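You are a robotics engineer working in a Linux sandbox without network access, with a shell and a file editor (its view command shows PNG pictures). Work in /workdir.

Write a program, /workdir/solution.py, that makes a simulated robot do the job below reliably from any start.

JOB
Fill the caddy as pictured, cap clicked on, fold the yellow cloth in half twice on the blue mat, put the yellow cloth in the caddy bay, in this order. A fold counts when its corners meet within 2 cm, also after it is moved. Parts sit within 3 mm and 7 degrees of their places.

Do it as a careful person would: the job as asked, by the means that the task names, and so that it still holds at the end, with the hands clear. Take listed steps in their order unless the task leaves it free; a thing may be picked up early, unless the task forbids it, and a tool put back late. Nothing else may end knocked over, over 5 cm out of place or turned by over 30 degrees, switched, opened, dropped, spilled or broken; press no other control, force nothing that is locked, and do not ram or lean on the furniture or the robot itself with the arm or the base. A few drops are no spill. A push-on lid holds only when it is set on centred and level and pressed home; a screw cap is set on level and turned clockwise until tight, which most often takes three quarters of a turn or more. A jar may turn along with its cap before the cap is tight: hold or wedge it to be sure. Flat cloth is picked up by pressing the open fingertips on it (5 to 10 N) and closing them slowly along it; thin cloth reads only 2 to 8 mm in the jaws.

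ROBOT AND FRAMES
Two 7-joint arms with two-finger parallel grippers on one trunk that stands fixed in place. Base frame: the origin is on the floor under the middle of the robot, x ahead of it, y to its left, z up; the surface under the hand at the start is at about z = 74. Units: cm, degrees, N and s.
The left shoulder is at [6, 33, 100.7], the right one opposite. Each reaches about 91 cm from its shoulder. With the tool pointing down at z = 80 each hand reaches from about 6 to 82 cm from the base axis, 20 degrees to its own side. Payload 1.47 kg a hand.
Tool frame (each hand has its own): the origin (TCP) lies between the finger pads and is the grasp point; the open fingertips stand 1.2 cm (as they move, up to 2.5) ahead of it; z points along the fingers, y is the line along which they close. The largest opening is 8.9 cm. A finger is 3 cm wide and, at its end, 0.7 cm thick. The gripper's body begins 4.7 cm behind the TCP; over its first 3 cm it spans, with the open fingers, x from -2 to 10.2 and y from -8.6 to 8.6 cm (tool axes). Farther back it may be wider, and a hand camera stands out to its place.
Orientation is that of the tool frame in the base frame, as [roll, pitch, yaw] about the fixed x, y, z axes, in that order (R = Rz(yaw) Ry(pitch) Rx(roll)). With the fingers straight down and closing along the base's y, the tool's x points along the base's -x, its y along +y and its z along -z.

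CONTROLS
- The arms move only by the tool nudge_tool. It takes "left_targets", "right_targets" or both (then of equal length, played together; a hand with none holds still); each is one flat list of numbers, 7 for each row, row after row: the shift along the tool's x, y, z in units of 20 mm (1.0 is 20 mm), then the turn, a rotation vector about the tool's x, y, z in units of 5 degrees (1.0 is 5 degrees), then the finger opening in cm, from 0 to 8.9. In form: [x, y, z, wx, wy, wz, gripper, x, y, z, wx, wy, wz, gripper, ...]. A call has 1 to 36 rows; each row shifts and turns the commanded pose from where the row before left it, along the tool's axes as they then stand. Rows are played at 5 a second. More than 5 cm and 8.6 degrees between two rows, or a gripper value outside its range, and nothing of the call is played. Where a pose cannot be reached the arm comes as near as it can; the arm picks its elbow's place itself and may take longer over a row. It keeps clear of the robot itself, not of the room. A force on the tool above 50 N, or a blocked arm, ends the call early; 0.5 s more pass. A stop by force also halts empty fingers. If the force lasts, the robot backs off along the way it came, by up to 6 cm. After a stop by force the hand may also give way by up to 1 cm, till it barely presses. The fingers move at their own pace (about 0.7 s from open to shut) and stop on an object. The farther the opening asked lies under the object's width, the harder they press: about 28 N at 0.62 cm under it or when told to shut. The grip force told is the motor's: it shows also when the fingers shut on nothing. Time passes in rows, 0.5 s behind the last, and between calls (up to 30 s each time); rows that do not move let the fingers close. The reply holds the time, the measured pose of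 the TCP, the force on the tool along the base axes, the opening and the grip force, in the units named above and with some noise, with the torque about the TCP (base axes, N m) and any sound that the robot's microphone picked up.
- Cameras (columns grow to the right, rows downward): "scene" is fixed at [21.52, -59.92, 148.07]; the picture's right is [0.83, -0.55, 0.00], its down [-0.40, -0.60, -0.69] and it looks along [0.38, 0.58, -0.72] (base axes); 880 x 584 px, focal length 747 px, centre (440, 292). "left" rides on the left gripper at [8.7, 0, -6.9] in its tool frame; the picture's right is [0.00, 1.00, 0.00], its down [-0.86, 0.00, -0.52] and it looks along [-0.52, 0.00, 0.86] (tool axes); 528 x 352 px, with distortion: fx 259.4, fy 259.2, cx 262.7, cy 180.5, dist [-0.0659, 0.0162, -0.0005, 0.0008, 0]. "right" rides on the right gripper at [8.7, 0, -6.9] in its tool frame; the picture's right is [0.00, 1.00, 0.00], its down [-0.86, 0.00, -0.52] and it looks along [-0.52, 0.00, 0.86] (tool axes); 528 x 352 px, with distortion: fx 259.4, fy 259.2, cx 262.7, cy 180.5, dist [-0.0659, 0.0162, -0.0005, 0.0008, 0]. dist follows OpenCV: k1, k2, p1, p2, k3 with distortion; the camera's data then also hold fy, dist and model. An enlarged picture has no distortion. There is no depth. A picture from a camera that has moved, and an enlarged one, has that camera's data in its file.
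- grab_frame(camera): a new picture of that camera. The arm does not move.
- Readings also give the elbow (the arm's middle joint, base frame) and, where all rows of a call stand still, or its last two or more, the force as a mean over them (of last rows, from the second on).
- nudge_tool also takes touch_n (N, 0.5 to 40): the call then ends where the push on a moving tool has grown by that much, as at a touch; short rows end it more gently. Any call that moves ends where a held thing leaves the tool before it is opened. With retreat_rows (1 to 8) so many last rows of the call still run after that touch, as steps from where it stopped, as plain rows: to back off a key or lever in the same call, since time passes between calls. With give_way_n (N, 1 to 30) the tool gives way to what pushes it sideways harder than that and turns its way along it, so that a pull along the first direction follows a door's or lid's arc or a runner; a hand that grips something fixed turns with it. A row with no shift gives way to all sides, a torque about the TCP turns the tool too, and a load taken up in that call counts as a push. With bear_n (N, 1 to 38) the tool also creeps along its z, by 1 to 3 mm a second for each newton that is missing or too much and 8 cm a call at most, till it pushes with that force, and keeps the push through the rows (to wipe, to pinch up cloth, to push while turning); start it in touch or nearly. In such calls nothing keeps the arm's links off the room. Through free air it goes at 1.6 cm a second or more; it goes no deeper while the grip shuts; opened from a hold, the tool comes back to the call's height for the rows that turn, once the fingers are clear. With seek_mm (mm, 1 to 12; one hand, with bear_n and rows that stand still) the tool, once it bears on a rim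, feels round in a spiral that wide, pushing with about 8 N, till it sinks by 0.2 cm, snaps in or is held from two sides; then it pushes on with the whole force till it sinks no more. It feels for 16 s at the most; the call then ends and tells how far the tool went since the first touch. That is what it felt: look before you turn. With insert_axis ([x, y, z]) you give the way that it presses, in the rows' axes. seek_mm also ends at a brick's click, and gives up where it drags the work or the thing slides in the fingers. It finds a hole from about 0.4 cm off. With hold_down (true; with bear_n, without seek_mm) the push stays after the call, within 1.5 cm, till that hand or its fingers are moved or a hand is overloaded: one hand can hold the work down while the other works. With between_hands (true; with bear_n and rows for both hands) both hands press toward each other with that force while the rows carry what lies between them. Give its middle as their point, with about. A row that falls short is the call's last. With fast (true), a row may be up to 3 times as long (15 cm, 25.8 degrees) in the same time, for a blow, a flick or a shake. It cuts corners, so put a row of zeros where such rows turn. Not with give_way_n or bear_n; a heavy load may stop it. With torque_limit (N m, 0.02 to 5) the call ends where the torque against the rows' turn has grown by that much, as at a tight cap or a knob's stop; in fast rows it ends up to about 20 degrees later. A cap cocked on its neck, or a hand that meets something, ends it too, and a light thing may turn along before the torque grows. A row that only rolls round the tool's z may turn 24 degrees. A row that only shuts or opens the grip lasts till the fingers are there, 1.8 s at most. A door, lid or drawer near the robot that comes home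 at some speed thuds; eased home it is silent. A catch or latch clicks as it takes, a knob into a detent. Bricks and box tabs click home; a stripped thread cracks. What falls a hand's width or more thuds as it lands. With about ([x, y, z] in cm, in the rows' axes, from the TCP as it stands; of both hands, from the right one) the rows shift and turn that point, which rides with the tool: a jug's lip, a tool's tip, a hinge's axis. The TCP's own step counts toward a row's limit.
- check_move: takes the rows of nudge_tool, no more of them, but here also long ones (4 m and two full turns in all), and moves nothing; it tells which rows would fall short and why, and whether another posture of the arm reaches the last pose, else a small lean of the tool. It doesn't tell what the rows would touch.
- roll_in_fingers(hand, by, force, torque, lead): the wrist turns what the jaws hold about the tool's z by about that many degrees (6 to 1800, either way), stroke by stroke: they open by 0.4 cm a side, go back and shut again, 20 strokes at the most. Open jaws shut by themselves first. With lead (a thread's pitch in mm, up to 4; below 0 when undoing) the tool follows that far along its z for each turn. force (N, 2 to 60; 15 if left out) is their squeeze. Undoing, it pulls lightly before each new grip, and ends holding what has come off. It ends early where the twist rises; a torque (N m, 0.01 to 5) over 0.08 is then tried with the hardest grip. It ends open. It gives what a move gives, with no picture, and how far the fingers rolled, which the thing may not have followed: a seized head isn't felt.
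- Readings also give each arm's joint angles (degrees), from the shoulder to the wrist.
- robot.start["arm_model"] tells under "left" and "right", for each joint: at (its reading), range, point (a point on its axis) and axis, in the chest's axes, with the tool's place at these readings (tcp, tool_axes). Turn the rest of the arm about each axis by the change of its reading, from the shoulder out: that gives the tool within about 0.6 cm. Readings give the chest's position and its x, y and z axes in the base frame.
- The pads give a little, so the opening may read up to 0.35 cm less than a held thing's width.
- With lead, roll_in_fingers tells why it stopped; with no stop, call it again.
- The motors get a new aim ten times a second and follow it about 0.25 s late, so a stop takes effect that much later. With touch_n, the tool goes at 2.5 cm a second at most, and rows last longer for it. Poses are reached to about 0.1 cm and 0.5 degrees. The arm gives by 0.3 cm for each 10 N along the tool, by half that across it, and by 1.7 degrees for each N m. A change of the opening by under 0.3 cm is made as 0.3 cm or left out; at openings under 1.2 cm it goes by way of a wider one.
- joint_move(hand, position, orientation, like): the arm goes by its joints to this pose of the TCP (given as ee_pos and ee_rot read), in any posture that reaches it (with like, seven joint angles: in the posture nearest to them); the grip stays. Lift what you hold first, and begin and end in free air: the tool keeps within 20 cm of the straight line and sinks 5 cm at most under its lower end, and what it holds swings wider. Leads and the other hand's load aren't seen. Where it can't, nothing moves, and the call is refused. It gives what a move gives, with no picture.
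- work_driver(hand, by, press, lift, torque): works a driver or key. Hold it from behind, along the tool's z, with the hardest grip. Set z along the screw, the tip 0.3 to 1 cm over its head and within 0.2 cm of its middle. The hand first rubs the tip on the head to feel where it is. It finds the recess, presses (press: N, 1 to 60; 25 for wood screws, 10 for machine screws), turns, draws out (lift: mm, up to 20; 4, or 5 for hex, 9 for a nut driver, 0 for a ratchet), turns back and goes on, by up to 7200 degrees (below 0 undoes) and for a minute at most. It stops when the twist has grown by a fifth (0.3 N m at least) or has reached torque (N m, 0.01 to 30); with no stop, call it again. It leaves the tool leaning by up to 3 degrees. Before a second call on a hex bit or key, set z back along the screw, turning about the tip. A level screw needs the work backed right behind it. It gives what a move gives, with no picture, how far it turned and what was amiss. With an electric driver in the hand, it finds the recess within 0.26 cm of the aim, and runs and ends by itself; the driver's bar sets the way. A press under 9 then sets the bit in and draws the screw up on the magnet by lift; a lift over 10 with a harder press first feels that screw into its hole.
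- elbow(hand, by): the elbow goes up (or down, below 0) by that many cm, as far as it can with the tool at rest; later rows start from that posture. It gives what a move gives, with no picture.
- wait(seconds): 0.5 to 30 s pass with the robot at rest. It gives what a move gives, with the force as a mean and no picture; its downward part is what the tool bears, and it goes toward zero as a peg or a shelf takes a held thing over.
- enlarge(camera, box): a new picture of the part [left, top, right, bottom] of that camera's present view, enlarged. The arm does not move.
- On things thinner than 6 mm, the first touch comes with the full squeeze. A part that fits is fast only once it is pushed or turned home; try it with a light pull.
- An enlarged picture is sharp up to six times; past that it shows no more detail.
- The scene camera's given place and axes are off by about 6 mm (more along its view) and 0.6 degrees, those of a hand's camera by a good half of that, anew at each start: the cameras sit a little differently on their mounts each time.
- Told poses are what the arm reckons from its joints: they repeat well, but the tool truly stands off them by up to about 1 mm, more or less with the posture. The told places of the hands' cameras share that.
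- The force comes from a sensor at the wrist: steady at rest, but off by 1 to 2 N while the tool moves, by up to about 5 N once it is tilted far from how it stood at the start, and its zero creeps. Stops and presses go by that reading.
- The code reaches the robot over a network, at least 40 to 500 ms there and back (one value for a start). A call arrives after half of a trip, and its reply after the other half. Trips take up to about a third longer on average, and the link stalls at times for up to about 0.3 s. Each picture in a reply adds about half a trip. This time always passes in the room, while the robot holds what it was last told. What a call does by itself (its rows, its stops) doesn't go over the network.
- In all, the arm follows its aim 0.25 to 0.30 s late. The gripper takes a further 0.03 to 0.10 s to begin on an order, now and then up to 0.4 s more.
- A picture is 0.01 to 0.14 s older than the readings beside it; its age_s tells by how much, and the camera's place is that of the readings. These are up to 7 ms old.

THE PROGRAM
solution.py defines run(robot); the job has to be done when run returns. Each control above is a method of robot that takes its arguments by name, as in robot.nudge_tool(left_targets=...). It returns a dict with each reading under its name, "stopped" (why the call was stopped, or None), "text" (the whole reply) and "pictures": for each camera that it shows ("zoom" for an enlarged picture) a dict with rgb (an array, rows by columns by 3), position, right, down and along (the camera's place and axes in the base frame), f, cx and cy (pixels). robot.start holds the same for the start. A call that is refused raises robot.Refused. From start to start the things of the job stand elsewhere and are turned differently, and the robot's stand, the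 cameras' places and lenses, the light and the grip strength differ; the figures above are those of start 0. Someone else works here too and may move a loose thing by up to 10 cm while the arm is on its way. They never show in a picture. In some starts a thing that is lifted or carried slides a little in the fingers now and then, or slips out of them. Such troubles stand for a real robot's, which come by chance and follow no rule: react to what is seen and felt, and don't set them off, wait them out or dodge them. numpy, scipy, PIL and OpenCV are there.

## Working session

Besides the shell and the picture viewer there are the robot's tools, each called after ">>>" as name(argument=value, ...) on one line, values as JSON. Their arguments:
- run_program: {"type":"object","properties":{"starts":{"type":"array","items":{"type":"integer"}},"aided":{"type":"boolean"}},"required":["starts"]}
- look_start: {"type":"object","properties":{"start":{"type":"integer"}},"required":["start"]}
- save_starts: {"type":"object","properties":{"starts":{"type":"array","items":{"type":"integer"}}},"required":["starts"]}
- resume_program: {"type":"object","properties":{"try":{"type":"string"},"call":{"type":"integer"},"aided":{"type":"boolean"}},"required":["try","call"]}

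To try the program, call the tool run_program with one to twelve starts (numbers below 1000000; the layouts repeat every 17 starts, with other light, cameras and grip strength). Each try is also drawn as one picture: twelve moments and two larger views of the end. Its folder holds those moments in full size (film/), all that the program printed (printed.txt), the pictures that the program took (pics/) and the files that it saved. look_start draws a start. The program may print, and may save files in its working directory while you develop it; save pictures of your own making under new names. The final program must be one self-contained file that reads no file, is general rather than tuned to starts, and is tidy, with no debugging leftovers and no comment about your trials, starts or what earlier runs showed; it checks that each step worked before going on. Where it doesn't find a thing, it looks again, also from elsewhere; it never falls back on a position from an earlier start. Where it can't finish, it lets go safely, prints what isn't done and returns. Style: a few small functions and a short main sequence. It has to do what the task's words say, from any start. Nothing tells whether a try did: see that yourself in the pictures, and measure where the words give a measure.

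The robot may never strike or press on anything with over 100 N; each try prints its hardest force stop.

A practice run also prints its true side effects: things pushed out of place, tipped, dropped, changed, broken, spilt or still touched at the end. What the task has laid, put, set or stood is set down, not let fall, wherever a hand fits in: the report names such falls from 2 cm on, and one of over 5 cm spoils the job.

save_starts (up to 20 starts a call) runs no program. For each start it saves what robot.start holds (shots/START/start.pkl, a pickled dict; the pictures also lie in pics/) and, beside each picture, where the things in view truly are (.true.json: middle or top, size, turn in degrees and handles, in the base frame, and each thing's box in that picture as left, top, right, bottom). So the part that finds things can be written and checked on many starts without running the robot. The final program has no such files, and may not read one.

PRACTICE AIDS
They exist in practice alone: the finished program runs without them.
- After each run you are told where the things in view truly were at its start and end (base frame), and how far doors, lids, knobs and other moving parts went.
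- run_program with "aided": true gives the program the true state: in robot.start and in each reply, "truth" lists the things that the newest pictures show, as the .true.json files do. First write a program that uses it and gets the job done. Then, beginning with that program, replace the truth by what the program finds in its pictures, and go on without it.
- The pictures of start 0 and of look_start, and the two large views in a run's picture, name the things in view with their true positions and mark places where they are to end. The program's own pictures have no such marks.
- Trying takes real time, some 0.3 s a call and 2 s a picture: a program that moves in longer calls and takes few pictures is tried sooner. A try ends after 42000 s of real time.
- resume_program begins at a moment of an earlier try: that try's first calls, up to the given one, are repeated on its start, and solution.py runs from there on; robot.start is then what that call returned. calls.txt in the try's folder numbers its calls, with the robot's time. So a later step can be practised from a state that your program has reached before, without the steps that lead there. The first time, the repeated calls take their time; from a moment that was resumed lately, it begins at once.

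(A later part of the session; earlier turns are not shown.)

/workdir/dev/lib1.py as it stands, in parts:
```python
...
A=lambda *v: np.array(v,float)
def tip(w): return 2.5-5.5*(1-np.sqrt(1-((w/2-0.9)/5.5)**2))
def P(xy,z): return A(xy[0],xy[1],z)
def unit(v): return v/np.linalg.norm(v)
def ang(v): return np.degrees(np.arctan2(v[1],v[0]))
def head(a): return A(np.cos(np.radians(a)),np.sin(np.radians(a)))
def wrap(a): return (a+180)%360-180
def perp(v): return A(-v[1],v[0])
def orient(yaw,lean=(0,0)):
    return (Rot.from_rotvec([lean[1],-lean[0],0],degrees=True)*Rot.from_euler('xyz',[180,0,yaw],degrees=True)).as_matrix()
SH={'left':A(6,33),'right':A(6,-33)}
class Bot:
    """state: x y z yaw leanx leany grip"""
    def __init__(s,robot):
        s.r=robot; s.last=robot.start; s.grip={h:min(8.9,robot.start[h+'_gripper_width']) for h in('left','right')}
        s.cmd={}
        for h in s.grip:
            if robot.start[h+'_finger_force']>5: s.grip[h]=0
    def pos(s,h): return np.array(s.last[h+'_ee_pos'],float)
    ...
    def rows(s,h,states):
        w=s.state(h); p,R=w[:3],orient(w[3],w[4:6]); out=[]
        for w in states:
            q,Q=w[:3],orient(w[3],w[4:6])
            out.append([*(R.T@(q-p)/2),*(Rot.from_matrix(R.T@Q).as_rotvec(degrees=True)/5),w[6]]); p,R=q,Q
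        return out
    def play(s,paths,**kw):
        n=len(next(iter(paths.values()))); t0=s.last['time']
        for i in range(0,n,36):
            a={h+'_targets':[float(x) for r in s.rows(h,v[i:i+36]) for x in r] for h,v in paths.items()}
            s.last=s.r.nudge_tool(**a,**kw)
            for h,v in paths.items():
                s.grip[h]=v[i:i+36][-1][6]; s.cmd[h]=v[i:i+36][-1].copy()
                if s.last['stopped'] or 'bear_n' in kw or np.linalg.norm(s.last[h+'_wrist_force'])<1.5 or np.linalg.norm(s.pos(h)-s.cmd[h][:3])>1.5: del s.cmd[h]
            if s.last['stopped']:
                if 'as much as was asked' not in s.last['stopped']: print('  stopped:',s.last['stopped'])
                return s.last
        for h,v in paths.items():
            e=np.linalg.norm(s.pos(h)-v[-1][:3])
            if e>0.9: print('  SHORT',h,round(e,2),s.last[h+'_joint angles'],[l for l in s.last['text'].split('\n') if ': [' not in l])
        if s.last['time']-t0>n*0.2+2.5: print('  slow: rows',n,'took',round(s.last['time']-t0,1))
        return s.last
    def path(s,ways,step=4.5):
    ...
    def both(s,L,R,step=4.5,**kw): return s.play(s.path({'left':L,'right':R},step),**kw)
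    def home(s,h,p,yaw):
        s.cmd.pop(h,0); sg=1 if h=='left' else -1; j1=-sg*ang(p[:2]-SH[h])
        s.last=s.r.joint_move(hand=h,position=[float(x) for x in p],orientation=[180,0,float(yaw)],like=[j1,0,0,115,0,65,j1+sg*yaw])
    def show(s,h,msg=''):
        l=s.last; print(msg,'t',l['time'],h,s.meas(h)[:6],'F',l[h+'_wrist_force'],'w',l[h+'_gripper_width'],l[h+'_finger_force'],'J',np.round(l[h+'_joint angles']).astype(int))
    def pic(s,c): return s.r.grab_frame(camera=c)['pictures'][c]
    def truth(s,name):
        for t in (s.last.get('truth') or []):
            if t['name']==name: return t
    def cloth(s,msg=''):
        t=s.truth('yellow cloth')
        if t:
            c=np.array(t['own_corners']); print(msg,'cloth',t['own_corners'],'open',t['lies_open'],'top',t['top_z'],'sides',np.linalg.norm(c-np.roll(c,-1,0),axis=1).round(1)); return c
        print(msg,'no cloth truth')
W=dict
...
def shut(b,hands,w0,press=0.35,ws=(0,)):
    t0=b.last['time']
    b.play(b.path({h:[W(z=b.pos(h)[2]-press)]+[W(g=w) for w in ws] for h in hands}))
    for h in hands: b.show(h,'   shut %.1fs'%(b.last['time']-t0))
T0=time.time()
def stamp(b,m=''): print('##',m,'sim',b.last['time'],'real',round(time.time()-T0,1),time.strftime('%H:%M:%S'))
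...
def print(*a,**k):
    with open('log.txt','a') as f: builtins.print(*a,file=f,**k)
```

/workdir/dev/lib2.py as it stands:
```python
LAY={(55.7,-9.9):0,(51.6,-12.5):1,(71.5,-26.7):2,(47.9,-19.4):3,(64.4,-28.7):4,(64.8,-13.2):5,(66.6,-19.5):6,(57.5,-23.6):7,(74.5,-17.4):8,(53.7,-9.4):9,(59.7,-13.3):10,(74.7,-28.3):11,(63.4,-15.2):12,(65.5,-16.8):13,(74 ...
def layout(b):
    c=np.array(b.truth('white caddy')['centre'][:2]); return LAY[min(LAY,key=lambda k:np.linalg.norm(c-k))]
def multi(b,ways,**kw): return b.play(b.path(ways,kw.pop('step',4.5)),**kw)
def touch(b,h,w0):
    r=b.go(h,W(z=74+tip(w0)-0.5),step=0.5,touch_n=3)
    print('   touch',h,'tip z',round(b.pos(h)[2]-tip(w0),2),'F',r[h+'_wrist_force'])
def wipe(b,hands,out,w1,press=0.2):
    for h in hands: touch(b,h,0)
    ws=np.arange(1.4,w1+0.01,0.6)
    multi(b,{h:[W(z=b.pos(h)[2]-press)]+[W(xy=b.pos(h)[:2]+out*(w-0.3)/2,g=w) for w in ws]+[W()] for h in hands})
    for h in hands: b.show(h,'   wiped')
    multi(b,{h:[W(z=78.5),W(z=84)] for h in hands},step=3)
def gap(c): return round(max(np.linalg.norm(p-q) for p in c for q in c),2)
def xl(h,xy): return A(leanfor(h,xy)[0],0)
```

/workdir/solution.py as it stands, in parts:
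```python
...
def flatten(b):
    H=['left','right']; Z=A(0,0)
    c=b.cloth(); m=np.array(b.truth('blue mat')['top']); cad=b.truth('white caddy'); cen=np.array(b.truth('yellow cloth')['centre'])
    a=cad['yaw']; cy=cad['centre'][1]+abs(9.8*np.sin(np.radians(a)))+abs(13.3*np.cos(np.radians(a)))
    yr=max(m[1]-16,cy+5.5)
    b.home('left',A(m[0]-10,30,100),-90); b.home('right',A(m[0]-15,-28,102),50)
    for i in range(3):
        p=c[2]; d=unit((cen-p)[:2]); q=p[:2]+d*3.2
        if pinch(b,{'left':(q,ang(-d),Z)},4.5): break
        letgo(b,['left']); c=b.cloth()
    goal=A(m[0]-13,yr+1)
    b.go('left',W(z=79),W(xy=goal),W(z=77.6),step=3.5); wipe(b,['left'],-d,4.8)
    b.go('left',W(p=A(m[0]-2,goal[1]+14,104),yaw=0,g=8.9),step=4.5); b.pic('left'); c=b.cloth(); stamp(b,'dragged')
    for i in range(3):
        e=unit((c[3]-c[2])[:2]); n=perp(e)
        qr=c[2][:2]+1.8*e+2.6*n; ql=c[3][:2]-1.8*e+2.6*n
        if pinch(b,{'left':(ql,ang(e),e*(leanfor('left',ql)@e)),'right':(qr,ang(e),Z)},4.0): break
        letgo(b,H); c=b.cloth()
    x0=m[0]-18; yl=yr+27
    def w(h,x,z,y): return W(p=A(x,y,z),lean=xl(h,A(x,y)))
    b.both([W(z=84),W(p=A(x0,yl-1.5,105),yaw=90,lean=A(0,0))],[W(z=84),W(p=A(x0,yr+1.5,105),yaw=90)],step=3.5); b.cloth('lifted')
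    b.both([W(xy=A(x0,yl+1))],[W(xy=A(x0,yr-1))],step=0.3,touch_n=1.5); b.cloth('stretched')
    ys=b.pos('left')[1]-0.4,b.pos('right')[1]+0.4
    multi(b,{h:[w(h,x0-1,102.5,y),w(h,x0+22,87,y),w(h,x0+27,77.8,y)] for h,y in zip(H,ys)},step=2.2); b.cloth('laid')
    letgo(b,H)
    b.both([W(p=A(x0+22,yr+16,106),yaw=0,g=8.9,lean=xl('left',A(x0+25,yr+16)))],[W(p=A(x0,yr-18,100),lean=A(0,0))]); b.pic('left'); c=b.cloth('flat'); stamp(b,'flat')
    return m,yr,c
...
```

View /workdir/tmp/m.png

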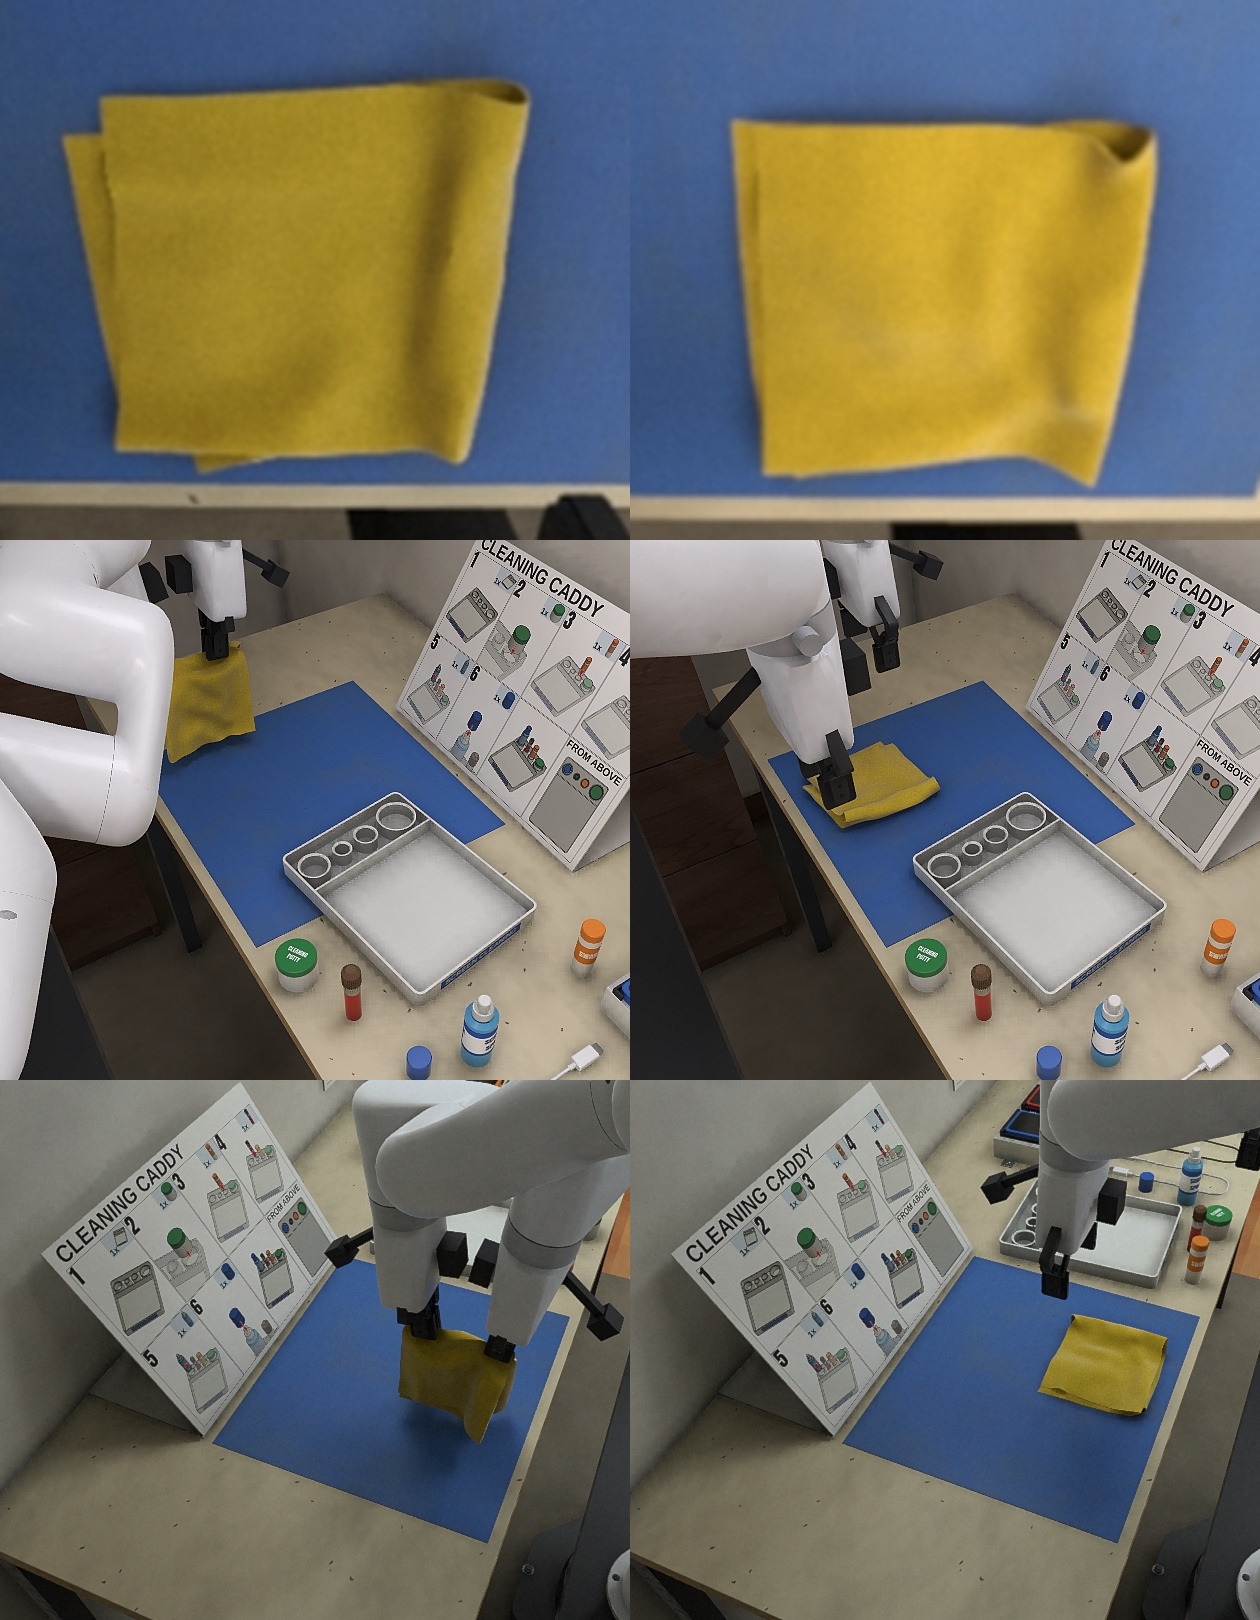

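```bash
cd /workdir/dev; cat > lib3.py <<'EOF'
H=['left','right']; Z=A(0,0); L=29.5
S3={h:P(SH[h],100.7) for h in H}
def wd(b,h): return b.last[h+'_gripper_width']
def leaned(h,p,axis=None,base=Z):
    d=unit(p[:2]-SH[h]); axis=d if axis is None else axis*np.sign(axis@d)
    for t in range(0,41):
        lean=base+axis*t
        if np.linalg.norm(p-24*orient(0,lean)[:,2]-S3[h])<=69: break
    return lean
def tcp(q,lean,z,w=3): return P(q,z)-orient(0,lean)[:,2]*tip(w)+A(0,0,1.5*np.sin(np.radians(np.linalg.norm(lean))))
def pinch(b,spots,w0,force=7,z0=81):
    multi(b,{h:[W(p=tcp(q,lean,z0),yaw=yaw,g=w0,lean=lean),W(p=tcp(q,lean,75.0))] for h,(q,yaw,lean) in spots.items()})
    t0=b.last['time']
    multi(b,{h:[W()] for h in spots},bear_n=force)
    for h in spots: b.show(h,'   bear %.1fs'%(b.last['time']-t0))
    t0=b.last['time']
    multi(b,{h:[W(g=0)] for h in spots})
    for h in spots: b.show(h,'   shut %.1fs'%(b.last['time']-t0))
    return min(wd(b,h) for h in spots)>0.1
def letgo(b,hands,g=3,up=83): multi(b,{h:[W(g=g),W(z=b.pos(h)[2]+2.5),W(z=up)] for h in hands},step=3)
def caddy_edge(cad,x0,x1):
    a=cad['yaw']; u,v=head(a),head(a+90); c=np.array(cad['centre'][:2])
    pts=np.array([c+u*9.8*s+v*13.3*t for s in np.linspace(-1,1,21) for t in np.linspace(-1,1,21)])
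    pts=pts[(pts[:,0]>x0)&(pts[:,0]<x1)]
    return pts[:,1].max() if len(pts) else -99
def slide(b,h,q,goal,yaw):
    lean=leaned(h,P(q,77)); b.go(h,W(p=tcp(q,lean,84),yaw=yaw,g=1.2,lean=lean),W(p=tcp(q,lean,75.6)))
    b.go(h,W(),bear_n=4); b.show(h,'   press')
    b.go(h,W(xy=goal),step=3,bear_n=4); b.show(h,'   slid')
    b.go(h,W(z=82))
def lift_lay(b,cl,cr,n,x0,yr):
    e=unit(cl-cr); ql=cl-1.8*e+2.5*n; qr=cr+1.8*e+2.5*n
    if not pinch(b,{'left':(ql,ang(e),leaned('left',P(ql,80),e)),'right':(qr,ang(e),leaned('right',P(qr,80),e))},4.0):
        letgo(b,H); return False
    half=np.linalg.norm(ql-qr)/2; y=yr+L/2
    def w(h,x,z,half):
        p=A(x,y+half*(1 if h=='left' else -1),z); return W(p=p,yaw=90,lean=leaned(h,p,A(1,0)))
    multi(b,{h:[W(z=84),w(h,x0+3,105,half)] for h in H},step=3.5); b.cloth('lifted')
    if b.last['stopped']: letgo(b,H); return False
    multi(b,{h:[w(h,x0+3,105,half+2.5)] for h in H},step=0.4,touch_n=1.5); b.cloth('stretched')
    half=(b.pos('left')[1]-b.pos('right')[1])/2-0.4
    multi(b,{h:[w(h,x0-3,102.5,half),w(h,x0+20,87,half),w(h,x0+24.5,77.8,half)] for h in H},step=2.5); b.cloth('laid')
    multi(b,{h:[W(g=2),W(xy=b.pos(h)[:2]+A(1,0),g=4,z=78.5),W(z=84)] for h in H},step=3)
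    return True
def view(b,q,z,park):
    p=P(q,z); b.both([W(p=p,yaw=0,g=8.9,lean=leaned('left',p,A(1,0)))],[park]); b.pic('left')
def flatten(b,m,cad,rounds):
    c=b.cloth(); cen=np.array(b.truth('yellow cloth')['centre'])
    yr=max(m[1]-17,caddy_edge(cad,0,200)+3.5); x0=max(m[0]-18.5,32)
    b.home('left',A(m[0]-10,30,100),-90); b.home('right',A(m[0]-15,-28,102),50)
    d=unit((cen-c[2])[:2]); slide(b,'left',c[2][:2]+d*3,A(x0+4,yr+3),ang(-d))
    park=W(p=A(x0,yr-18,100),lean=Z)
    view(b,A(x0+18,yr+15),104,park); c=b.cloth('dragged')[:,:2]; stamp(b,'dragged')
    for i in range(2):
        if lift_lay(b,c[3],c[2],perp(unit(c[3]-c[2])),x0,yr): break
        c=b.cloth()[:,:2]
    else: return
    view(b,A(x0+22,yr+15),104,park); c=b.cloth('flat')[:,:2]; stamp(b,'flat'); nl,nr,fr,fl=c
    sq=abs(wrap(ang(nl-nr)-90-ang(fl-nl+fr-nr))); print('shear',round(sq,1))
    if rounds>1 or sq>2.5:
        if not lift_lay(b,nl,nr,-perp(unit(nl-nr)),x0,yr): return
        view(b,A(x0+22,yr+15),104,park); c=b.cloth('flat2')[:,:2]; stamp(b,'flat2'); fl,fr,nr,nl=c
        print('shear',round(abs(wrap(ang(nl-nr)-90-ang(fl-nl+fr-nr))),1))
    return x0,nl,nr,fr,fl
def fold1(b,m,cad,x0,nl,nr,fr,fl,w0=4.0):
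    dl=unit(fl-nl); dr=unit(fr-nr); e=perp(unit(dl+dr))
    ql=nl+dl*L/2-e*1.6; qr=nr+dr*L/2+e*1.6
    if not pinch(b,{'left':(ql,ang(dl)+90,leaned('left',P(ql,82),e)),'right':(qr,ang(dr)+90,leaned('right',P(qr,82),e))},w0): return
    b.cloth('pinched'); half=np.linalg.norm(ql-qr)/2+0.3
    y=max(m[1]-18,caddy_edge(cad,x0-1,x0+22)+1.5)+L/2
    def w(h,x,z):
        p=A(x,y+half*(1 if h=='left' else -1),z); return W(p=p,yaw=90,lean=leaned(h,p,A(1,0)))
    multi(b,{h:[W(p=b.pos(h)+A(0,0,14),lean=leaned(h,b.pos(h)+A(0,0,14),A(1,0))),w(h,x0+19.5,91)] for h in H},step=2.5); b.cloth('hanging')
    multi(b,{h:[w(h,x0+18.5,89.7),w(h,x0+6,82.5),w(h,x0+0.5,77.4)] for h in H},step=2)
    multi(b,{h:[W(g=2),W(xy=b.pos(h)[:2]+A(-0.8,0),g=3.5,z=78.5),W(z=84)] for h in H},step=3)
    view(b,A(x0+16,y),100,W(p=A(x0,y-26,100),yaw=170)); c=b.cloth('FOLD1'); print('GAPS1',c[0]-c[3],c[1]-c[2]); stamp(b,'fold1')
    return c[:,:2]
def fold2(b,m,cad,c,w0=4.0):
    l=(c[0]+c[3])/2; r=(c[1]+c[2])/2; e=unit(l-r); n=-perp(e); mid=(l+r)/2
    qf=mid-n*1.9; qn=mid-n*12.8
    for lf,ln in ((8,14),(6,20),(5,25),(3,30)):
        sp={'left':(qf,ang(n),-n*lf),'right':(qn,ang(n)+180,n*ln)}
        ways={h:[W(p=tcp(q+n*(2 if h=='left' else -6),lean,84),yaw=yaw,g=w0,lean=lean),W(p=tcp(q,lean,79)),W(p=tcp(q,lean,75))] for h,(q,yaw,lean) in sp.items()}
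        paths=b.path(ways,4.5); r=b.r.check_move(**{h+'_targets':[float(x) for r in b.rows(h,v) for x in r] for h,v in paths.items()})
        print(lf,ln,r['text'].replace('\n',' | ')[:200])
        if 'every row' in r['text']: break
    multi(b,{h:v[:1] for h,v in ways.items()})
    if not pinch(b,sp,w0,z0=79): return
    b.cloth('pinched'); p0={h:b.pos(h) for h in H}
    yend=max(mid[1]-12,caddy_edge(cad,qn[0]-5,qf[0]+5)+7)-mid[1]
    def w(dy,dz):
        ps={h:p0[h]+P(e*dy+n*(0.15 if h=='left' else -0.15),dz) for h in H}
        ex=max((leaned('right',ps['right'],e,sp['right'][2])-sp['right'][2])@e,0)
        return {h:W(p=ps[h],lean=sp[h][2]+e*ex) for h in H}
    def go(*ws,**kw): multi(b,{h:[w[h] for w in ws] for h in H},**kw)
    go(w(0,14),w(yend+18,14),step=2.5); b.cloth('hanging'); b.pic('scene')
    go(w(yend+17,12.8),w(yend+5,5.8),w(yend,0.6),step=2); b.cloth('laid')
    multi(b,{h:[W(g=2),W(g=3.5),W(z=82,xy=b.pos(h)[:2]+n*(1 if h=='left' else -3))] for h in H},step=3)
    q=(qf+qn)/2+e*yend
    b.go('right',W(p=A(qn[0]-3,q[1]-20,96),lean=Z))
    b.go('left',W(p=P(q+e*7+n*7,95),yaw=0,g=8.9,lean=Z)); b.pic('left'); c=b.cloth('FOLD2'); print('GAPS2',gap(c)); stamp(b,'fold2')
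    return q,e
def transfer(b,cad,bay,q,e,w0=5.0):
    b.go('left',W(p=A(40,40,100)))
    u=head(cad['yaw']); bc=np.array(bay['top'][:2]); d=unit(bc-np.array(cad['centre'][:2]))
    u=min((u,-u,d),key=lambda u:np.linalg.norm(bc+7*u-SH['right']))
    b.go('right',W(p=P(q-e*6,90),yaw=ang(e)+90,lean=Z,g=w0))
    if not pinch(b,{'right':(q+e*0.5,ang(e)+90,Z)},w0,force=5): return
    b.cloth('pinched'); yaw=wrap(ang(u)-90)
    def w(s,z): p=P(bc+u*s,z); return W(p=p,yaw=yaw,lean=leaned('right',p,u))
    b.go('right',W(xy=q+e*3,z=92),W(xy=q-e*3,z=103),step=2.5); b.cloth('hanging'); b.pic('scene')
    b.go('right',w(-8,103),w(-8,91),step=3); b.cloth('over')
    b.go('right',w(-7.5,89.8),w(2,83),w(6.3,77.9),step=2); b.cloth('laid')
    b.go('right',W(g=2),W(g=3),W(z=84),step=2.5)
    p=P(bc+head(yaw)*5,96); b.go('right',W(p=p,g=8.9,lean=leaned('right',p))); b.pic('right'); c=b.cloth('BAY'); print('GAPS3',gap(c)); stamp(b,'bay')
EOF
cat > e10.py <<'EOF'
def run(robot):
    b=Bot(robot); stamp(b); k=layout(b)
    m=np.array(b.truth('blue mat')['top']); cad=b.truth('white caddy'); bay=b.truth('caddy bay')
    f=flatten(b,m,cad,1)
    if f is None: return
    c=fold1(b,m,cad,*f)
    if c is None: return
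    r=fold2(b,m,cad,c)
    if r is None: return
    transfer(b,cad,bay,*r)
EOF
cat lib1.py lib2.py lib3.py e10.py > ../solution.py; python3 -c "import ast;ast.parse(open('../solution.py').read())"
```

```text
(no output)
```

>>> run_program(starts=[0,2,3,8,9,10,14,16], aided=true)

```text
start 0: the program ran to its end; ended at 31 s after 16 calls; force stops 0; side effects: none; picture: runs/013_start0/film.png
truly, at the start (base frame, cm): white caddy middle [55.7, -9.9, 75.4], turned 7.0 degrees; screen spray middle [49.9, -32.0, 79.3], turned -61.0 degrees; dust brush middle [41.4, -20.9, 78.4], turned -99.0 degrees; swab tube middle [66.6, -30.2, 78.0], turned 61.0 degrees; cleaning putty pot middle [38.6, -13.2, 76.1], turned -60.0 degrees; spray cap middle [43.7, -30.2, 75.4], turned -171.0 degrees; yellow cloth middle [59.8, 38.2, 75.8], its own corners [[63.3, 43.2, 74.1], [55.2, 40.1, 74.1], [53.0, 28.9, 74.2], [70.9, 39.2, 74.1]], 27% lying open; blue mat top [55.2, 13.5, 74.1], turned -90.0 degrees; caddy bay top [56.1, -13.3, 74.5], turned 7.0 degrees; white charging lead middle [47.6, -41.5, 74.2]; wide white plug middle [59.0, -38.8, 74.4], turned -90.0 degrees
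truly, at the end (base frame, cm): white caddy middle [55.7, -9.9, 75.4], turned 7.0 degrees; screen spray middle [49.9, -32.0, 79.3], turned -61.0 degrees; dust brush middle [41.4, -20.9, 78.4], turned -99.0 degrees; swab tube middle [66.6, -30.2, 78.0], turned 61.0 degrees; cleaning putty pot middle [38.6, -13.2, 76.1], turned -60.0 degrees; spray cap middle [43.7, -30.2, 75.4], turned -171.0 degrees; yellow cloth middle [59.8, 38.2, 75.8], its own corners [[63.3, 43.2, 74.1], [55.2, 40.1, 74.1], [53.0, 28.9, 74.2], [70.9, 39.2, 74.1]], 27% lying open; blue mat top [55.2, 13.5, 74.1], turned -90.0 degrees; caddy bay top [56.1, -13.3, 74.5], turned 7.0 degrees; caddy leaflet middle [85.3, 2.3, 87.3], turned -90.0 degrees

start 2: the program ran to its end; ended at 34 s after 16 calls; force stops 0; side effects: none; picture: runs/013_start2/film.png
truly, at the start (base frame, cm): white caddy middle [71.5, -26.7, 75.3], turned 90.0 degrees; screen spray middle [50.6, -35.0, 79.3], turned 127.0 degrees; dust brush middle [51.7, -14.4, 78.4], turned -119.0 degrees; swab tube middle [51.9, -19.1, 78.0], turned 110.0 degrees; cleaning putty pot middle [46.2, -15.1, 76.1], turned -90.0 degrees; spray cap middle [52.1, -25.4, 75.4], turned -150.0 degrees; yellow cloth middle [62.4, 31.7, 75.7], its own corners [[65.4, 38.8, 74.5], [58.8, 32.9, 74.1], [58.2, 20.0, 74.2], [72.8, 32.6, 74.1]], 25% lying open; blue mat top [60.2, 8.5, 74.1], turned -90.0 degrees; caddy bay top [75.0, -26.7, 74.4], turned 90.0 degrees; wide white plug middle [64.0, -43.8, 74.4], turned -90.0 degrees; white charging lead middle [52.6, -46.5, 74.2]; slim white plug middle [64.0, -49.2, 74.4], turned -90.0 degrees; blue cased phone middle [78.2, -45.1, 78.9], turned -90.0 degrees; wide black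 plug middle [64.0, -54.8, 74.4], turned -90.0 degrees; black charging lead middle [52.6, -57.5, 74.2]; red cased phone middle [78.2, -55.5, 78.9], turned -90.0 degrees
truly, at the end (base frame, cm): white caddy middle [71.5, -26.7, 75.3], turned 90.0 degrees; screen spray middle [50.6, -35.0, 79.3], turned 127.0 degrees; dust brush middle [51.7, -14.4, 78.4], turned -119.0 degrees; swab tube middle [51.9, -19.1, 78.0], turned 110.0 degrees; cleaning putty pot middle [46.2, -15.1, 76.1], turned -90.0 degrees; spray cap middle [52.1, -25.4, 75.4], turned -150.0 degrees; yellow cloth middle [62.5, 31.7, 75.7], its own corners [[65.5, 38.8, 74.5], [58.8, 32.9, 74.1], [58.2, 20.0, 74.2], [73.1, 32.5, 74.1]], 25% lying open; blue mat top [60.2, 8.5, 74.1], turned -90.0 degrees; caddy bay top [75.0, -26.7, 74.4], turned 90.0 degrees; caddy leaflet middle [89.0, 10.2, 87.3], turned -89.0 degrees

start 3: the program ran to its end; ended at 32 s after 16 calls; force stops 0; side effects: none; picture: runs/013_start3/film.png
truly, at the start (base frame, cm): white caddy middle [47.9, -19.4, 75.3], turned -88.0 degrees; screen spray middle [35.5, -35.0, 79.3], turned -30.0 degrees; dust brush middle [31.2, -22.0, 78.4], turned -90.0 degrees; swab tube middle [29.4, -14.8, 78.0], turned -55.0 degrees; cleaning putty pot middle [28.9, -27.8, 76.1], turned -117.0 degrees; spray cap middle [43.3, -35.9, 75.4], turned 68.0 degrees; yellow cloth middle [48.3, 37.9, 75.4], its own corners [[53.7, 42.8, 74.1], [44.8, 40.5, 74.1], [37.4, 30.2, 74.2], [58.9, 34.9, 74.1]], 29% lying open; blue mat top [45.2, 13.5, 74.1], turned -90.0 degrees; caddy bay top [44.4, -19.5, 74.4], turned -88.0 degrees; wide white plug middle [49.0, -38.8, 74.4], turned -90.0 degrees; white charging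 lead middle [37.6, -41.5, 74.2]; blue cased phone middle [63.2, -40.1, 78.9], turned -90.0 degrees; slim white plug middle [49.0, -44.2, 74.4], turned -90.0 degrees; caddy leaflet middle [74.9, 12.5, 87.3], turned -91.0 degrees; wide black plug middle [49.0, -49.8, 74.4], turned -90.0 degrees; black charging lead middle [37.6, -52.5, 74.2]
truly, at the end (base frame, cm): white caddy middle [47.9, -19.4, 75.3], turned -88.0 degrees; screen spray middle [35.5, -35.0, 79.3], turned -30.0 degrees; dust brush middle [31.2, -22.0, 78.4], turned -90.0 degrees; swab tube middle [29.4, -14.8, 78.0], turned -55.0 degrees; cleaning putty pot middle [28.9, -27.8, 76.1], turned -117.0 degrees; yellow cloth middle [48.3, 37.9, 75.4], its own corners [[53.7, 42.8, 74.1], [44.8, 40.5, 74.1], [37.4, 30.2, 74.2], [58.9, 34.9, 74.1]], 29% lying open; blue mat top [45.2, 13.5, 74.1], turned -90.0 degrees; caddy bay top [44.4, -19.5, 74.4], turned -88.0 degrees; caddy leaflet middle [74.9, 12.5, 87.3], turned -91.0 degrees; marker pen middle [9.0, 63.6, 86.9], turned 5.0 degrees

start 8: the program ran to its end; ended at 30 s after 16 calls; force stops 0; side effects: none; picture: runs/013_start8/film.png
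truly, at the start (base frame, cm): white caddy middle [74.5, -17.4, 75.4], turned -172.0 degrees; screen spray middle [60.0, -42.5, 79.3], turned 134.0 degrees; dust brush middle [56.6, -29.3, 78.4], turned -128.0 degrees; swab tube middle [53.4, -40.6, 78.0], turned -23.0 degrees; cleaning putty pot middle [58.9, -19.3, 76.1], turned -179.0 degrees; spray cap middle [83.0, -37.7, 75.4], turned 76.0 degrees; yellow cloth middle [74.4, 23.8, 75.7], its own corners [[79.6, 29.6, 74.7], [70.9, 26.5, 74.1], [64.3, 13.8, 74.2], [85.1, 21.1, 74.2]], 29% lying open; blue mat top [70.2, 3.5, 74.1], turned -90.0 degrees; caddy bay top [74.0, -13.9, 74.6], turned -172.0 degrees; white charging lead middle [62.6, -51.5, 74.2]; wide white plug middle [74.0, -48.8, 74.4], turned -90.0 degrees
truly, at the end (base frame, cm): white caddy middle [74.5, -17.4, 75.4], turned -172.0 degrees; dust brush middle [56.6, -29.3, 78.4], turned -128.0 degrees; cleaning putty pot middle [58.9, -19.3, 76.1], turned -179.0 degrees; yellow cloth middle [74.5, 23.8, 75.7], its own corners [[79.6, 29.6, 74.7], [70.9, 26.5, 74.1], [64.3, 13.8, 74.2], [85.2, 21.1, 74.2]], 29% lying open; blue mat top [70.2, 3.5, 74.1], turned -90.0 degrees; caddy bay top [74.0, -13.9, 74.6], turned -172.0 degrees; caddy leaflet middle [99.9, 1.4, 87.3], turned -90.0 degrees

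start 9: the program ran to its end; ended at 29 s after 16 calls; force stops 0; side effects: none; picture: runs/013_start9/film.png
truly, at the start (base frame, cm): white caddy middle [53.7, -9.4, 75.4], turned 176.0 degrees; screen spray middle [39.8, -29.0, 79.3], turned 63.0 degrees; dust brush middle [37.0, -15.8, 78.4], turned -107.0 degrees; swab tube middle [35.9, -22.1, 78.0], turned -57.0 degrees; cleaning putty pot middle [35.2, -10.5, 76.1], turned -87.0 degrees; spray cap middle [55.8, -30.6, 75.4], turned 45.0 degrees; yellow cloth middle [47.3, 41.6, 75.9], its own corners [[52.0, 47.0, 74.1], [44.3, 44.3, 74.1], [40.1, 30.7, 75.1], [58.0, 41.9, 74.1]], 25% lying open; blue mat top [50.2, 13.5, 74.1], turned -90.0 degrees; caddy bay top [53.9, -5.9, 74.6], turned 176.0 degrees; wide white plug middle [54.0, -38.8, 74.4], turned -90.0 degrees; white charging lead middle [42.6, -41.5, 74.2]; caddy leaflet middle [78.8, 11.8, 87.3], turned -90.0 degrees; blue cased phone middle [68.2, -40.1, 78.9], turned -90.0 degrees; slim white plug middle [54.0, -44.2, 74.4], turned -90.0 degrees
truly, at the end (base frame, cm): white caddy middle [53.7, -9.4, 75.4], turned 176.0 degrees; screen spray middle [39.8, -29.0, 79.3], turned 63.0 degrees; dust brush middle [37.0, -15.8, 78.4], turned -107.0 degrees; swab tube middle [35.9, -22.1, 78.0], turned -57.0 degrees; cleaning putty pot middle [35.2, -10.5, 76.1], turned -87.0 degrees; spray cap middle [55.8, -30.6, 75.4], turned 45.0 degrees; yellow cloth middle [47.8, 41.4, 75.7], its own corners [[52.8, 46.3, 74.1], [44.3, 44.3, 74.1], [40.4, 29.8, 74.4], [58.0, 42.2, 74.3]], 26% lying open; blue mat top [50.2, 13.5, 74.1], turned -90.0 degrees; caddy bay top [53.9, -5.9, 74.6], turned 176.0 degrees; caddy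 leaflet middle [78.8, 11.8, 87.3], turned -90.0 degrees; marker pen middle [14.0, 63.6, 86.9], turned 5.0 degrees

start 10: the program ran to its end; ended at 33 s after 16 calls; force stops 0; side effects: none; picture: runs/013_start10/film.png
truly, at the start (base frame, cm): white caddy middle [59.7, -13.3, 75.3], turned -90.0 degrees; screen spray middle [46.5, -29.4, 79.3], turned 103.0 degrees; dust brush middle [40.1, -18.7, 78.4], turned -79.0 degrees; swab tube middle [42.2, -23.1, 78.0], turned 81.0 degrees; cleaning putty pot middle [40.8, -11.4, 76.1], turned -3.0 degrees; spray cap middle [39.2, -4.8, 75.4], turned 154.0 degrees; yellow cloth middle [53.9, 44.8, 75.7], its own corners [[57.8, 49.8, 74.1], [50.7, 47.4, 74.1], [44.6, 37.2, 74.2], [65.9, 43.9, 74.1]], 28% lying open; blue mat top [55.2, 18.5, 74.1], turned -90.0 degrees; caddy bay top [56.2, -13.3, 74.4], turned -90.0 degrees; white charging lead middle [47.6, -36.5, 74.2]; wide white plug middle [59.0, -33.8, 74.4], turned -90.0 degrees; slim white plug middle [59.0, -39.2, 74.4], turned -90.0 degrees; blue cased phone middle [73.2, -35.1, 78.9], turned -90.0 degrees
truly, at the end (base frame, cm): white caddy middle [59.7, -13.3, 75.3], turned -90.0 degrees; screen spray middle [46.5, -29.4, 79.3], turned 103.0 degrees; dust brush middle [40.1, -18.7, 78.4], turned -79.0 degrees; swab tube middle [42.2, -23.1, 78.0], turned 81.0 degrees; cleaning putty pot middle [40.8, -11.4, 76.1], turned -3.0 degrees; spray cap middle [39.2, -4.8, 75.4], turned 154.0 degrees; yellow cloth middle [53.8, 44.9, 75.6], its own corners [[57.8, 50.0, 74.1], [50.7, 47.4, 74.1], [44.6, 37.2, 74.2], [65.8, 45.2, 74.6]], 29% lying open; blue mat top [55.2, 18.5, 74.1], turned -90.0 degrees; caddy bay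 top [56.2, -13.3, 74.4], turned -90.0 degrees; caddy leaflet middle [84.8, 16.5, 87.3], turned -90.0 degrees; marker pen middle [19.0, 68.6, 86.9], turned 5.0 degrees

start 14: the program ran to its end; ended at 29 s after 16 calls; force stops 0; side effects: none; picture: runs/013_start14/film.png
truly, at the start (base frame, cm): white caddy middle [74.7, -18.3, 75.3], turned -90.0 degrees; screen spray middle [72.1, -32.1, 79.3], turned -104.0 degrees; dust brush middle [54.4, -22.4, 78.4], turned -67.0 degrees; swab tube middle [55.6, -17.7, 78.0], turned -111.0 degrees; cleaning putty pot middle [55.2, -10.3, 76.1], turned -42.0 degrees; spray cap middle [57.3, -30.6, 75.4], turned -116.0 degrees; yellow cloth middle [66.6, 41.5, 75.8], its own corners [[69.8, 47.5, 74.5], [62.2, 43.2, 74.1], [60.1, 30.7, 76.1], [78.1, 41.8, 74.2]], 27% lying open; blue mat top [70.2, 13.5, 74.1], turned -90.0 degrees; caddy bay top [71.2, -18.3, 74.4], turned -90.0 degrees
truly, at the end (base frame, cm): white caddy middle [74.7, -18.3, 75.3], turned -90.0 degrees; screen spray middle [72.1, -32.1, 79.3], turned -104.0 degrees; dust brush middle [54.4, -22.4, 78.4], turned -67.0 degrees; swab tube middle [55.6, -17.7, 78.0], turned -111.0 degrees; cleaning putty pot middle [55.2, -10.3, 76.1], turned -42.0 degrees; spray cap middle [57.3, -30.6, 75.4], turned -116.0 degrees; yellow cloth middle [66.6, 41.5, 75.8], its own corners [[69.8, 47.5, 74.6], [62.2, 43.2, 74.1], [59.5, 31.6, 74.9], [78.3, 42.3, 74.2]], 27% lying open; blue mat top [70.2, 13.5, 74.1], turned -90.0 degrees; caddy bay top [71.2, -18.3, 74.4], turned -90.0 degrees; marker pen middle [34.0, 63.6, 86.9], turned 5.0 degrees; caddy leaflet middle [99.8, 11.5, 87.3], turned -90.0 degrees

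start 16: the program ran to its end; ended at 31 s after 16 calls; force stops 0; side effects: none; picture: runs/013_start16/film.png
truly, at the start (base frame, cm): white caddy middle [67.2, -6.1, 75.4], turned -1.0 degrees; screen spray middle [49.5, -29.3, 79.3], turned -112.0 degrees; dust brush middle [43.5, -14.9, 78.4], turned -113.0 degrees; swab tube middle [49.6, -15.7, 78.0], turned 63.0 degrees; cleaning putty pot middle [47.7, -4.4, 76.1], turned -67.0 degrees; spray cap middle [64.8, -27.1, 75.4], turned 135.0 degrees; yellow cloth middle [61.5, 50.0, 75.7], its own corners [[63.6, 56.7, 74.1], [58.1, 50.5, 74.1], [56.8, 38.8, 74.3], [72.3, 53.2, 74.1]], 26% lying open; blue mat top [60.2, 18.5, 74.1], turned -90.0 degrees; caddy bay top [67.1, -9.6, 74.5], turned -1.0 degrees; white charging lead middle [52.6, -36.5, 74.2]; caddy leaflet middle [89.8, 16.5, 87.3], turned -90.0 degrees; wide white plug middle [64.0, -33.8, 74.4], turned -90.0 degrees; slim white plug middle [64.0, -39.2, 74.4], turned -90.0 degrees; black charging lead middle [52.6, -47.5, 74.2]
truly, at the end (base frame, cm): white caddy middle [67.2, -6.1, 75.4], turned -1.0 degrees; screen spray middle [49.5, -29.3, 79.3], turned -112.0 degrees; dust brush middle [43.5, -14.9, 78.4], turned -113.0 degrees; swab tube middle [49.6, -15.7, 78.0], turned 63.0 degrees; cleaning putty pot middle [47.7, -4.4, 76.1], turned -67.0 degrees; spray cap middle [64.8, -27.1, 75.4], turned 135.0 degrees; yellow cloth middle [61.5, 50.0, 75.7], its own corners [[63.6, 56.7, 74.1], [58.1, 50.5, 74.1], [56.8, 38.8, 74.3], [72.3, 53.2, 74.1]], 26% lying open; blue mat top [60.2, 18.5, 74.1], turned -90.0 degrees; caddy bay top [67.1, -9.6, 74.5], turned -1.0 degrees; caddy leaflet middle [89.8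, 16.5, 87.3], turned -90.0 degrees; marker pen middle [24.0, 68.6, 86.9], turned 5.0 degrees
```

```bash
cd /workdir/runs; head -14 013_start0/log.txt | cut -c1-400; head -5 013_start3/log.txt | cut -c1-400; cat 013_start0/calls.txt | cut -c1-300 | head -8
```

```text
##  sim 0.0 real 0.1 13:11:03
 cloth [[63.3, 43.2, 74.1], [55.2, 40.1, 74.1], [53.0, 28.9, 74.2], [70.9, 39.2, 74.1]] open 0.27 top 80.2 sides [ 8.7 11.4 20.7  8.6]
   press t 8.4 left [  54.77   31.3    77.9  -125.9     0.3    -0.09] F [0.0, -0.2, 0.1] w 1.15 0.1 J [   5   21   -3  125    2   34 -125]
  SHORT left 1.23 [25.9, 11.6, 6.1, 141.5, -3.3, 26.6, -91.1] ['time: 10.9', 'left_gripper_width: 1.2', 'left_finger_force: 0.2', 'right_gripper_width: 8.88', 'right_finger_force: 0.0']
   slid t 10.9 left [  40.86   11.1    76.68 -125.9     0.42    0.07] F [1.7, 3.7, 6.4] w 1.2 0.2 J [ 26  12   6 142  -3  27 -91]
dragged cloth [[63.3, 43.2, 74.1], [55.2, 40.1, 74.1], [53.0, 28.9, 74.2], [70.9, 39.2, 74.1]] open 0.27 top 80.2 sides [ 8.7 11.4 20.7  8.6]
## dragged sim 16.2 real 36.2 13:11:39
   bear 1.0s t 21.1 left [68.16 40.38 77.3  29.8   0.04  0.14] F [0.0, 0.1, 0.0] w 4.0 0.1 J [ 1 44 -9 87  8 50 18]
   bear 1.0s t 21.1 right [52.2  31.34 77.63 29.86 27.49 15.99] F [0.4, 0.4, 1.9] w 4.03 0.1 J [ 52  64   8  60 -39  32  53]
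   shut 1.3s t 22.4 left [68.17 40.38 77.3  29.8   0.04  0.14] F [0.1, 0.1, 0.0] w 0.0 22.6 J [ 1 44 -9 87  8 50 18]
   shut 1.3s t 22.4 right [52.12 31.4  77.66 29.86 27.49 15.99] F [0.5, 0.3, 2.0] w 0.0 20.2 J [ 52  64   8  60 -39  32  53]
 cloth [[63.3, 43.2, 74.1], [55.2, 40.1, 74.1], [53.0, 28.9, 74.2], [70.9, 39.2, 74.1]] open 0.27 top 80.2 sides [ 8.7 11.4 20.7  8.6]
   bear 1.0s t 27.0 left [68.09 40.45 77.14 29.8  -0.16 -0.32] F [0.3, 0.0, -0.1] w 4.0 0.1 J [ 0 44 -9 87  8 50 18]
   bear 1.0s t 27.0 right [52.18 31.39 77.73 29.86 27.49 15.99] F [0.5, 0.4, 2.1] w 4.0 0.0 J [ 52  64   8  60 -38  32  52]
##  sim 0.0 real 0.1 13:11:28
 cloth [[53.7, 42.8, 74.1], [44.8, 40.5, 74.1], [37.4, 30.2, 74.2], [58.9, 34.9, 74.1]] open 0.29 top 78.7 sides [ 9.2 12.7 22.   9.5]
   press t 9.0 left [  39.86   31.99   77.95 -144.8     0.08    0.06] F [0.1, 0.0, 0.2] w 1.15 0.1 J [  19   -2  -18  156   -1   26 -142]
  SHORT left 1.3 [43.6, 17.3, 4.4, 132.7, -2.8, 30.0, -94.5] ['time: 12.1', 'left_gripper_width: 1.15', 'left_finger_force: 0.6', 'right_gripper_width: 8.88', 'right_finger_force: 0.1']
   slid t 12.1 left [  36.19   -0.6    76.67 -144.7     0.08    0.06] F [1.5, 2.5, 5.0] w 1.15 0.6 J [ 44  17   4 133  -3  30 -94]
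1 2.2 s joint_move
2 5.1 s joint_move
3 7.4 s nudge_tool
4 8.4 s nudge_tool
5 10.9 s nudge_tool
6 12.1 s nudge_tool
7 16.2 s nudge_tool
8 16.5 s grab_frame
```

```bash
cd /workdir/dev; python3 - <<'EOF'
s=open('lib3.py').read()
s=s.replace("W(p=tcp(q,lean,75.0))] for h,(q,yaw,lean) in spots.items()})","W(p=tcp(q,lean,75.2)),W(p=tcp(q,lean,74.35))] for h,(q,yaw,lean) in spots.items()})")
s=s.replace("multi(b,{h:[W()] for h in spots},bear_n=force)","multi(b,{h:[W()]*4 for h in spots},bear_n=force)")
s=s.replace("W(p=tcp(q,lean,75.6)))\n    b.go(h,W(),bear_n=4); b.show(h,'   press')\n    b.go(h,W(xy=goal),step=3,bear_n=4)","W(p=tcp(q,lean,76)),W(p=tcp(q,lean,74.5)))\n    b.show(h,'   press')\n    b.go(h,W(),W(),W(),W(xy=goal),step=3,bear_n=4)")
open('lib3.py','w').write(s)
EOF
cat lib1.py lib2.py lib3.py e10.py > ../solution.py; grep -n "def slide" -A6 lib3.py
```

```text
26:def slide(b,h,q,goal,yaw):
27-    lean=leaned(h,P(q,77)); b.go(h,W(p=tcp(q,lean,84),yaw=yaw,g=1.2,lean=lean),W(p=tcp(q,lean,76)),W(p=tcp(q,lean,74.5)))
28-    b.show(h,'   press')
29-    b.go(h,W(),W(),W(),W(xy=goal),step=3,bear_n=4); b.show(h,'   slid')
30-    b.go(h,W(z=82))
31-def lift_lay(b,cl,cr,n,x0,yr):
32-    e=unit(cl-cr); ql=cl-1.8*e+2.5*n; qr=cr+1.8*e+2.5*n
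```

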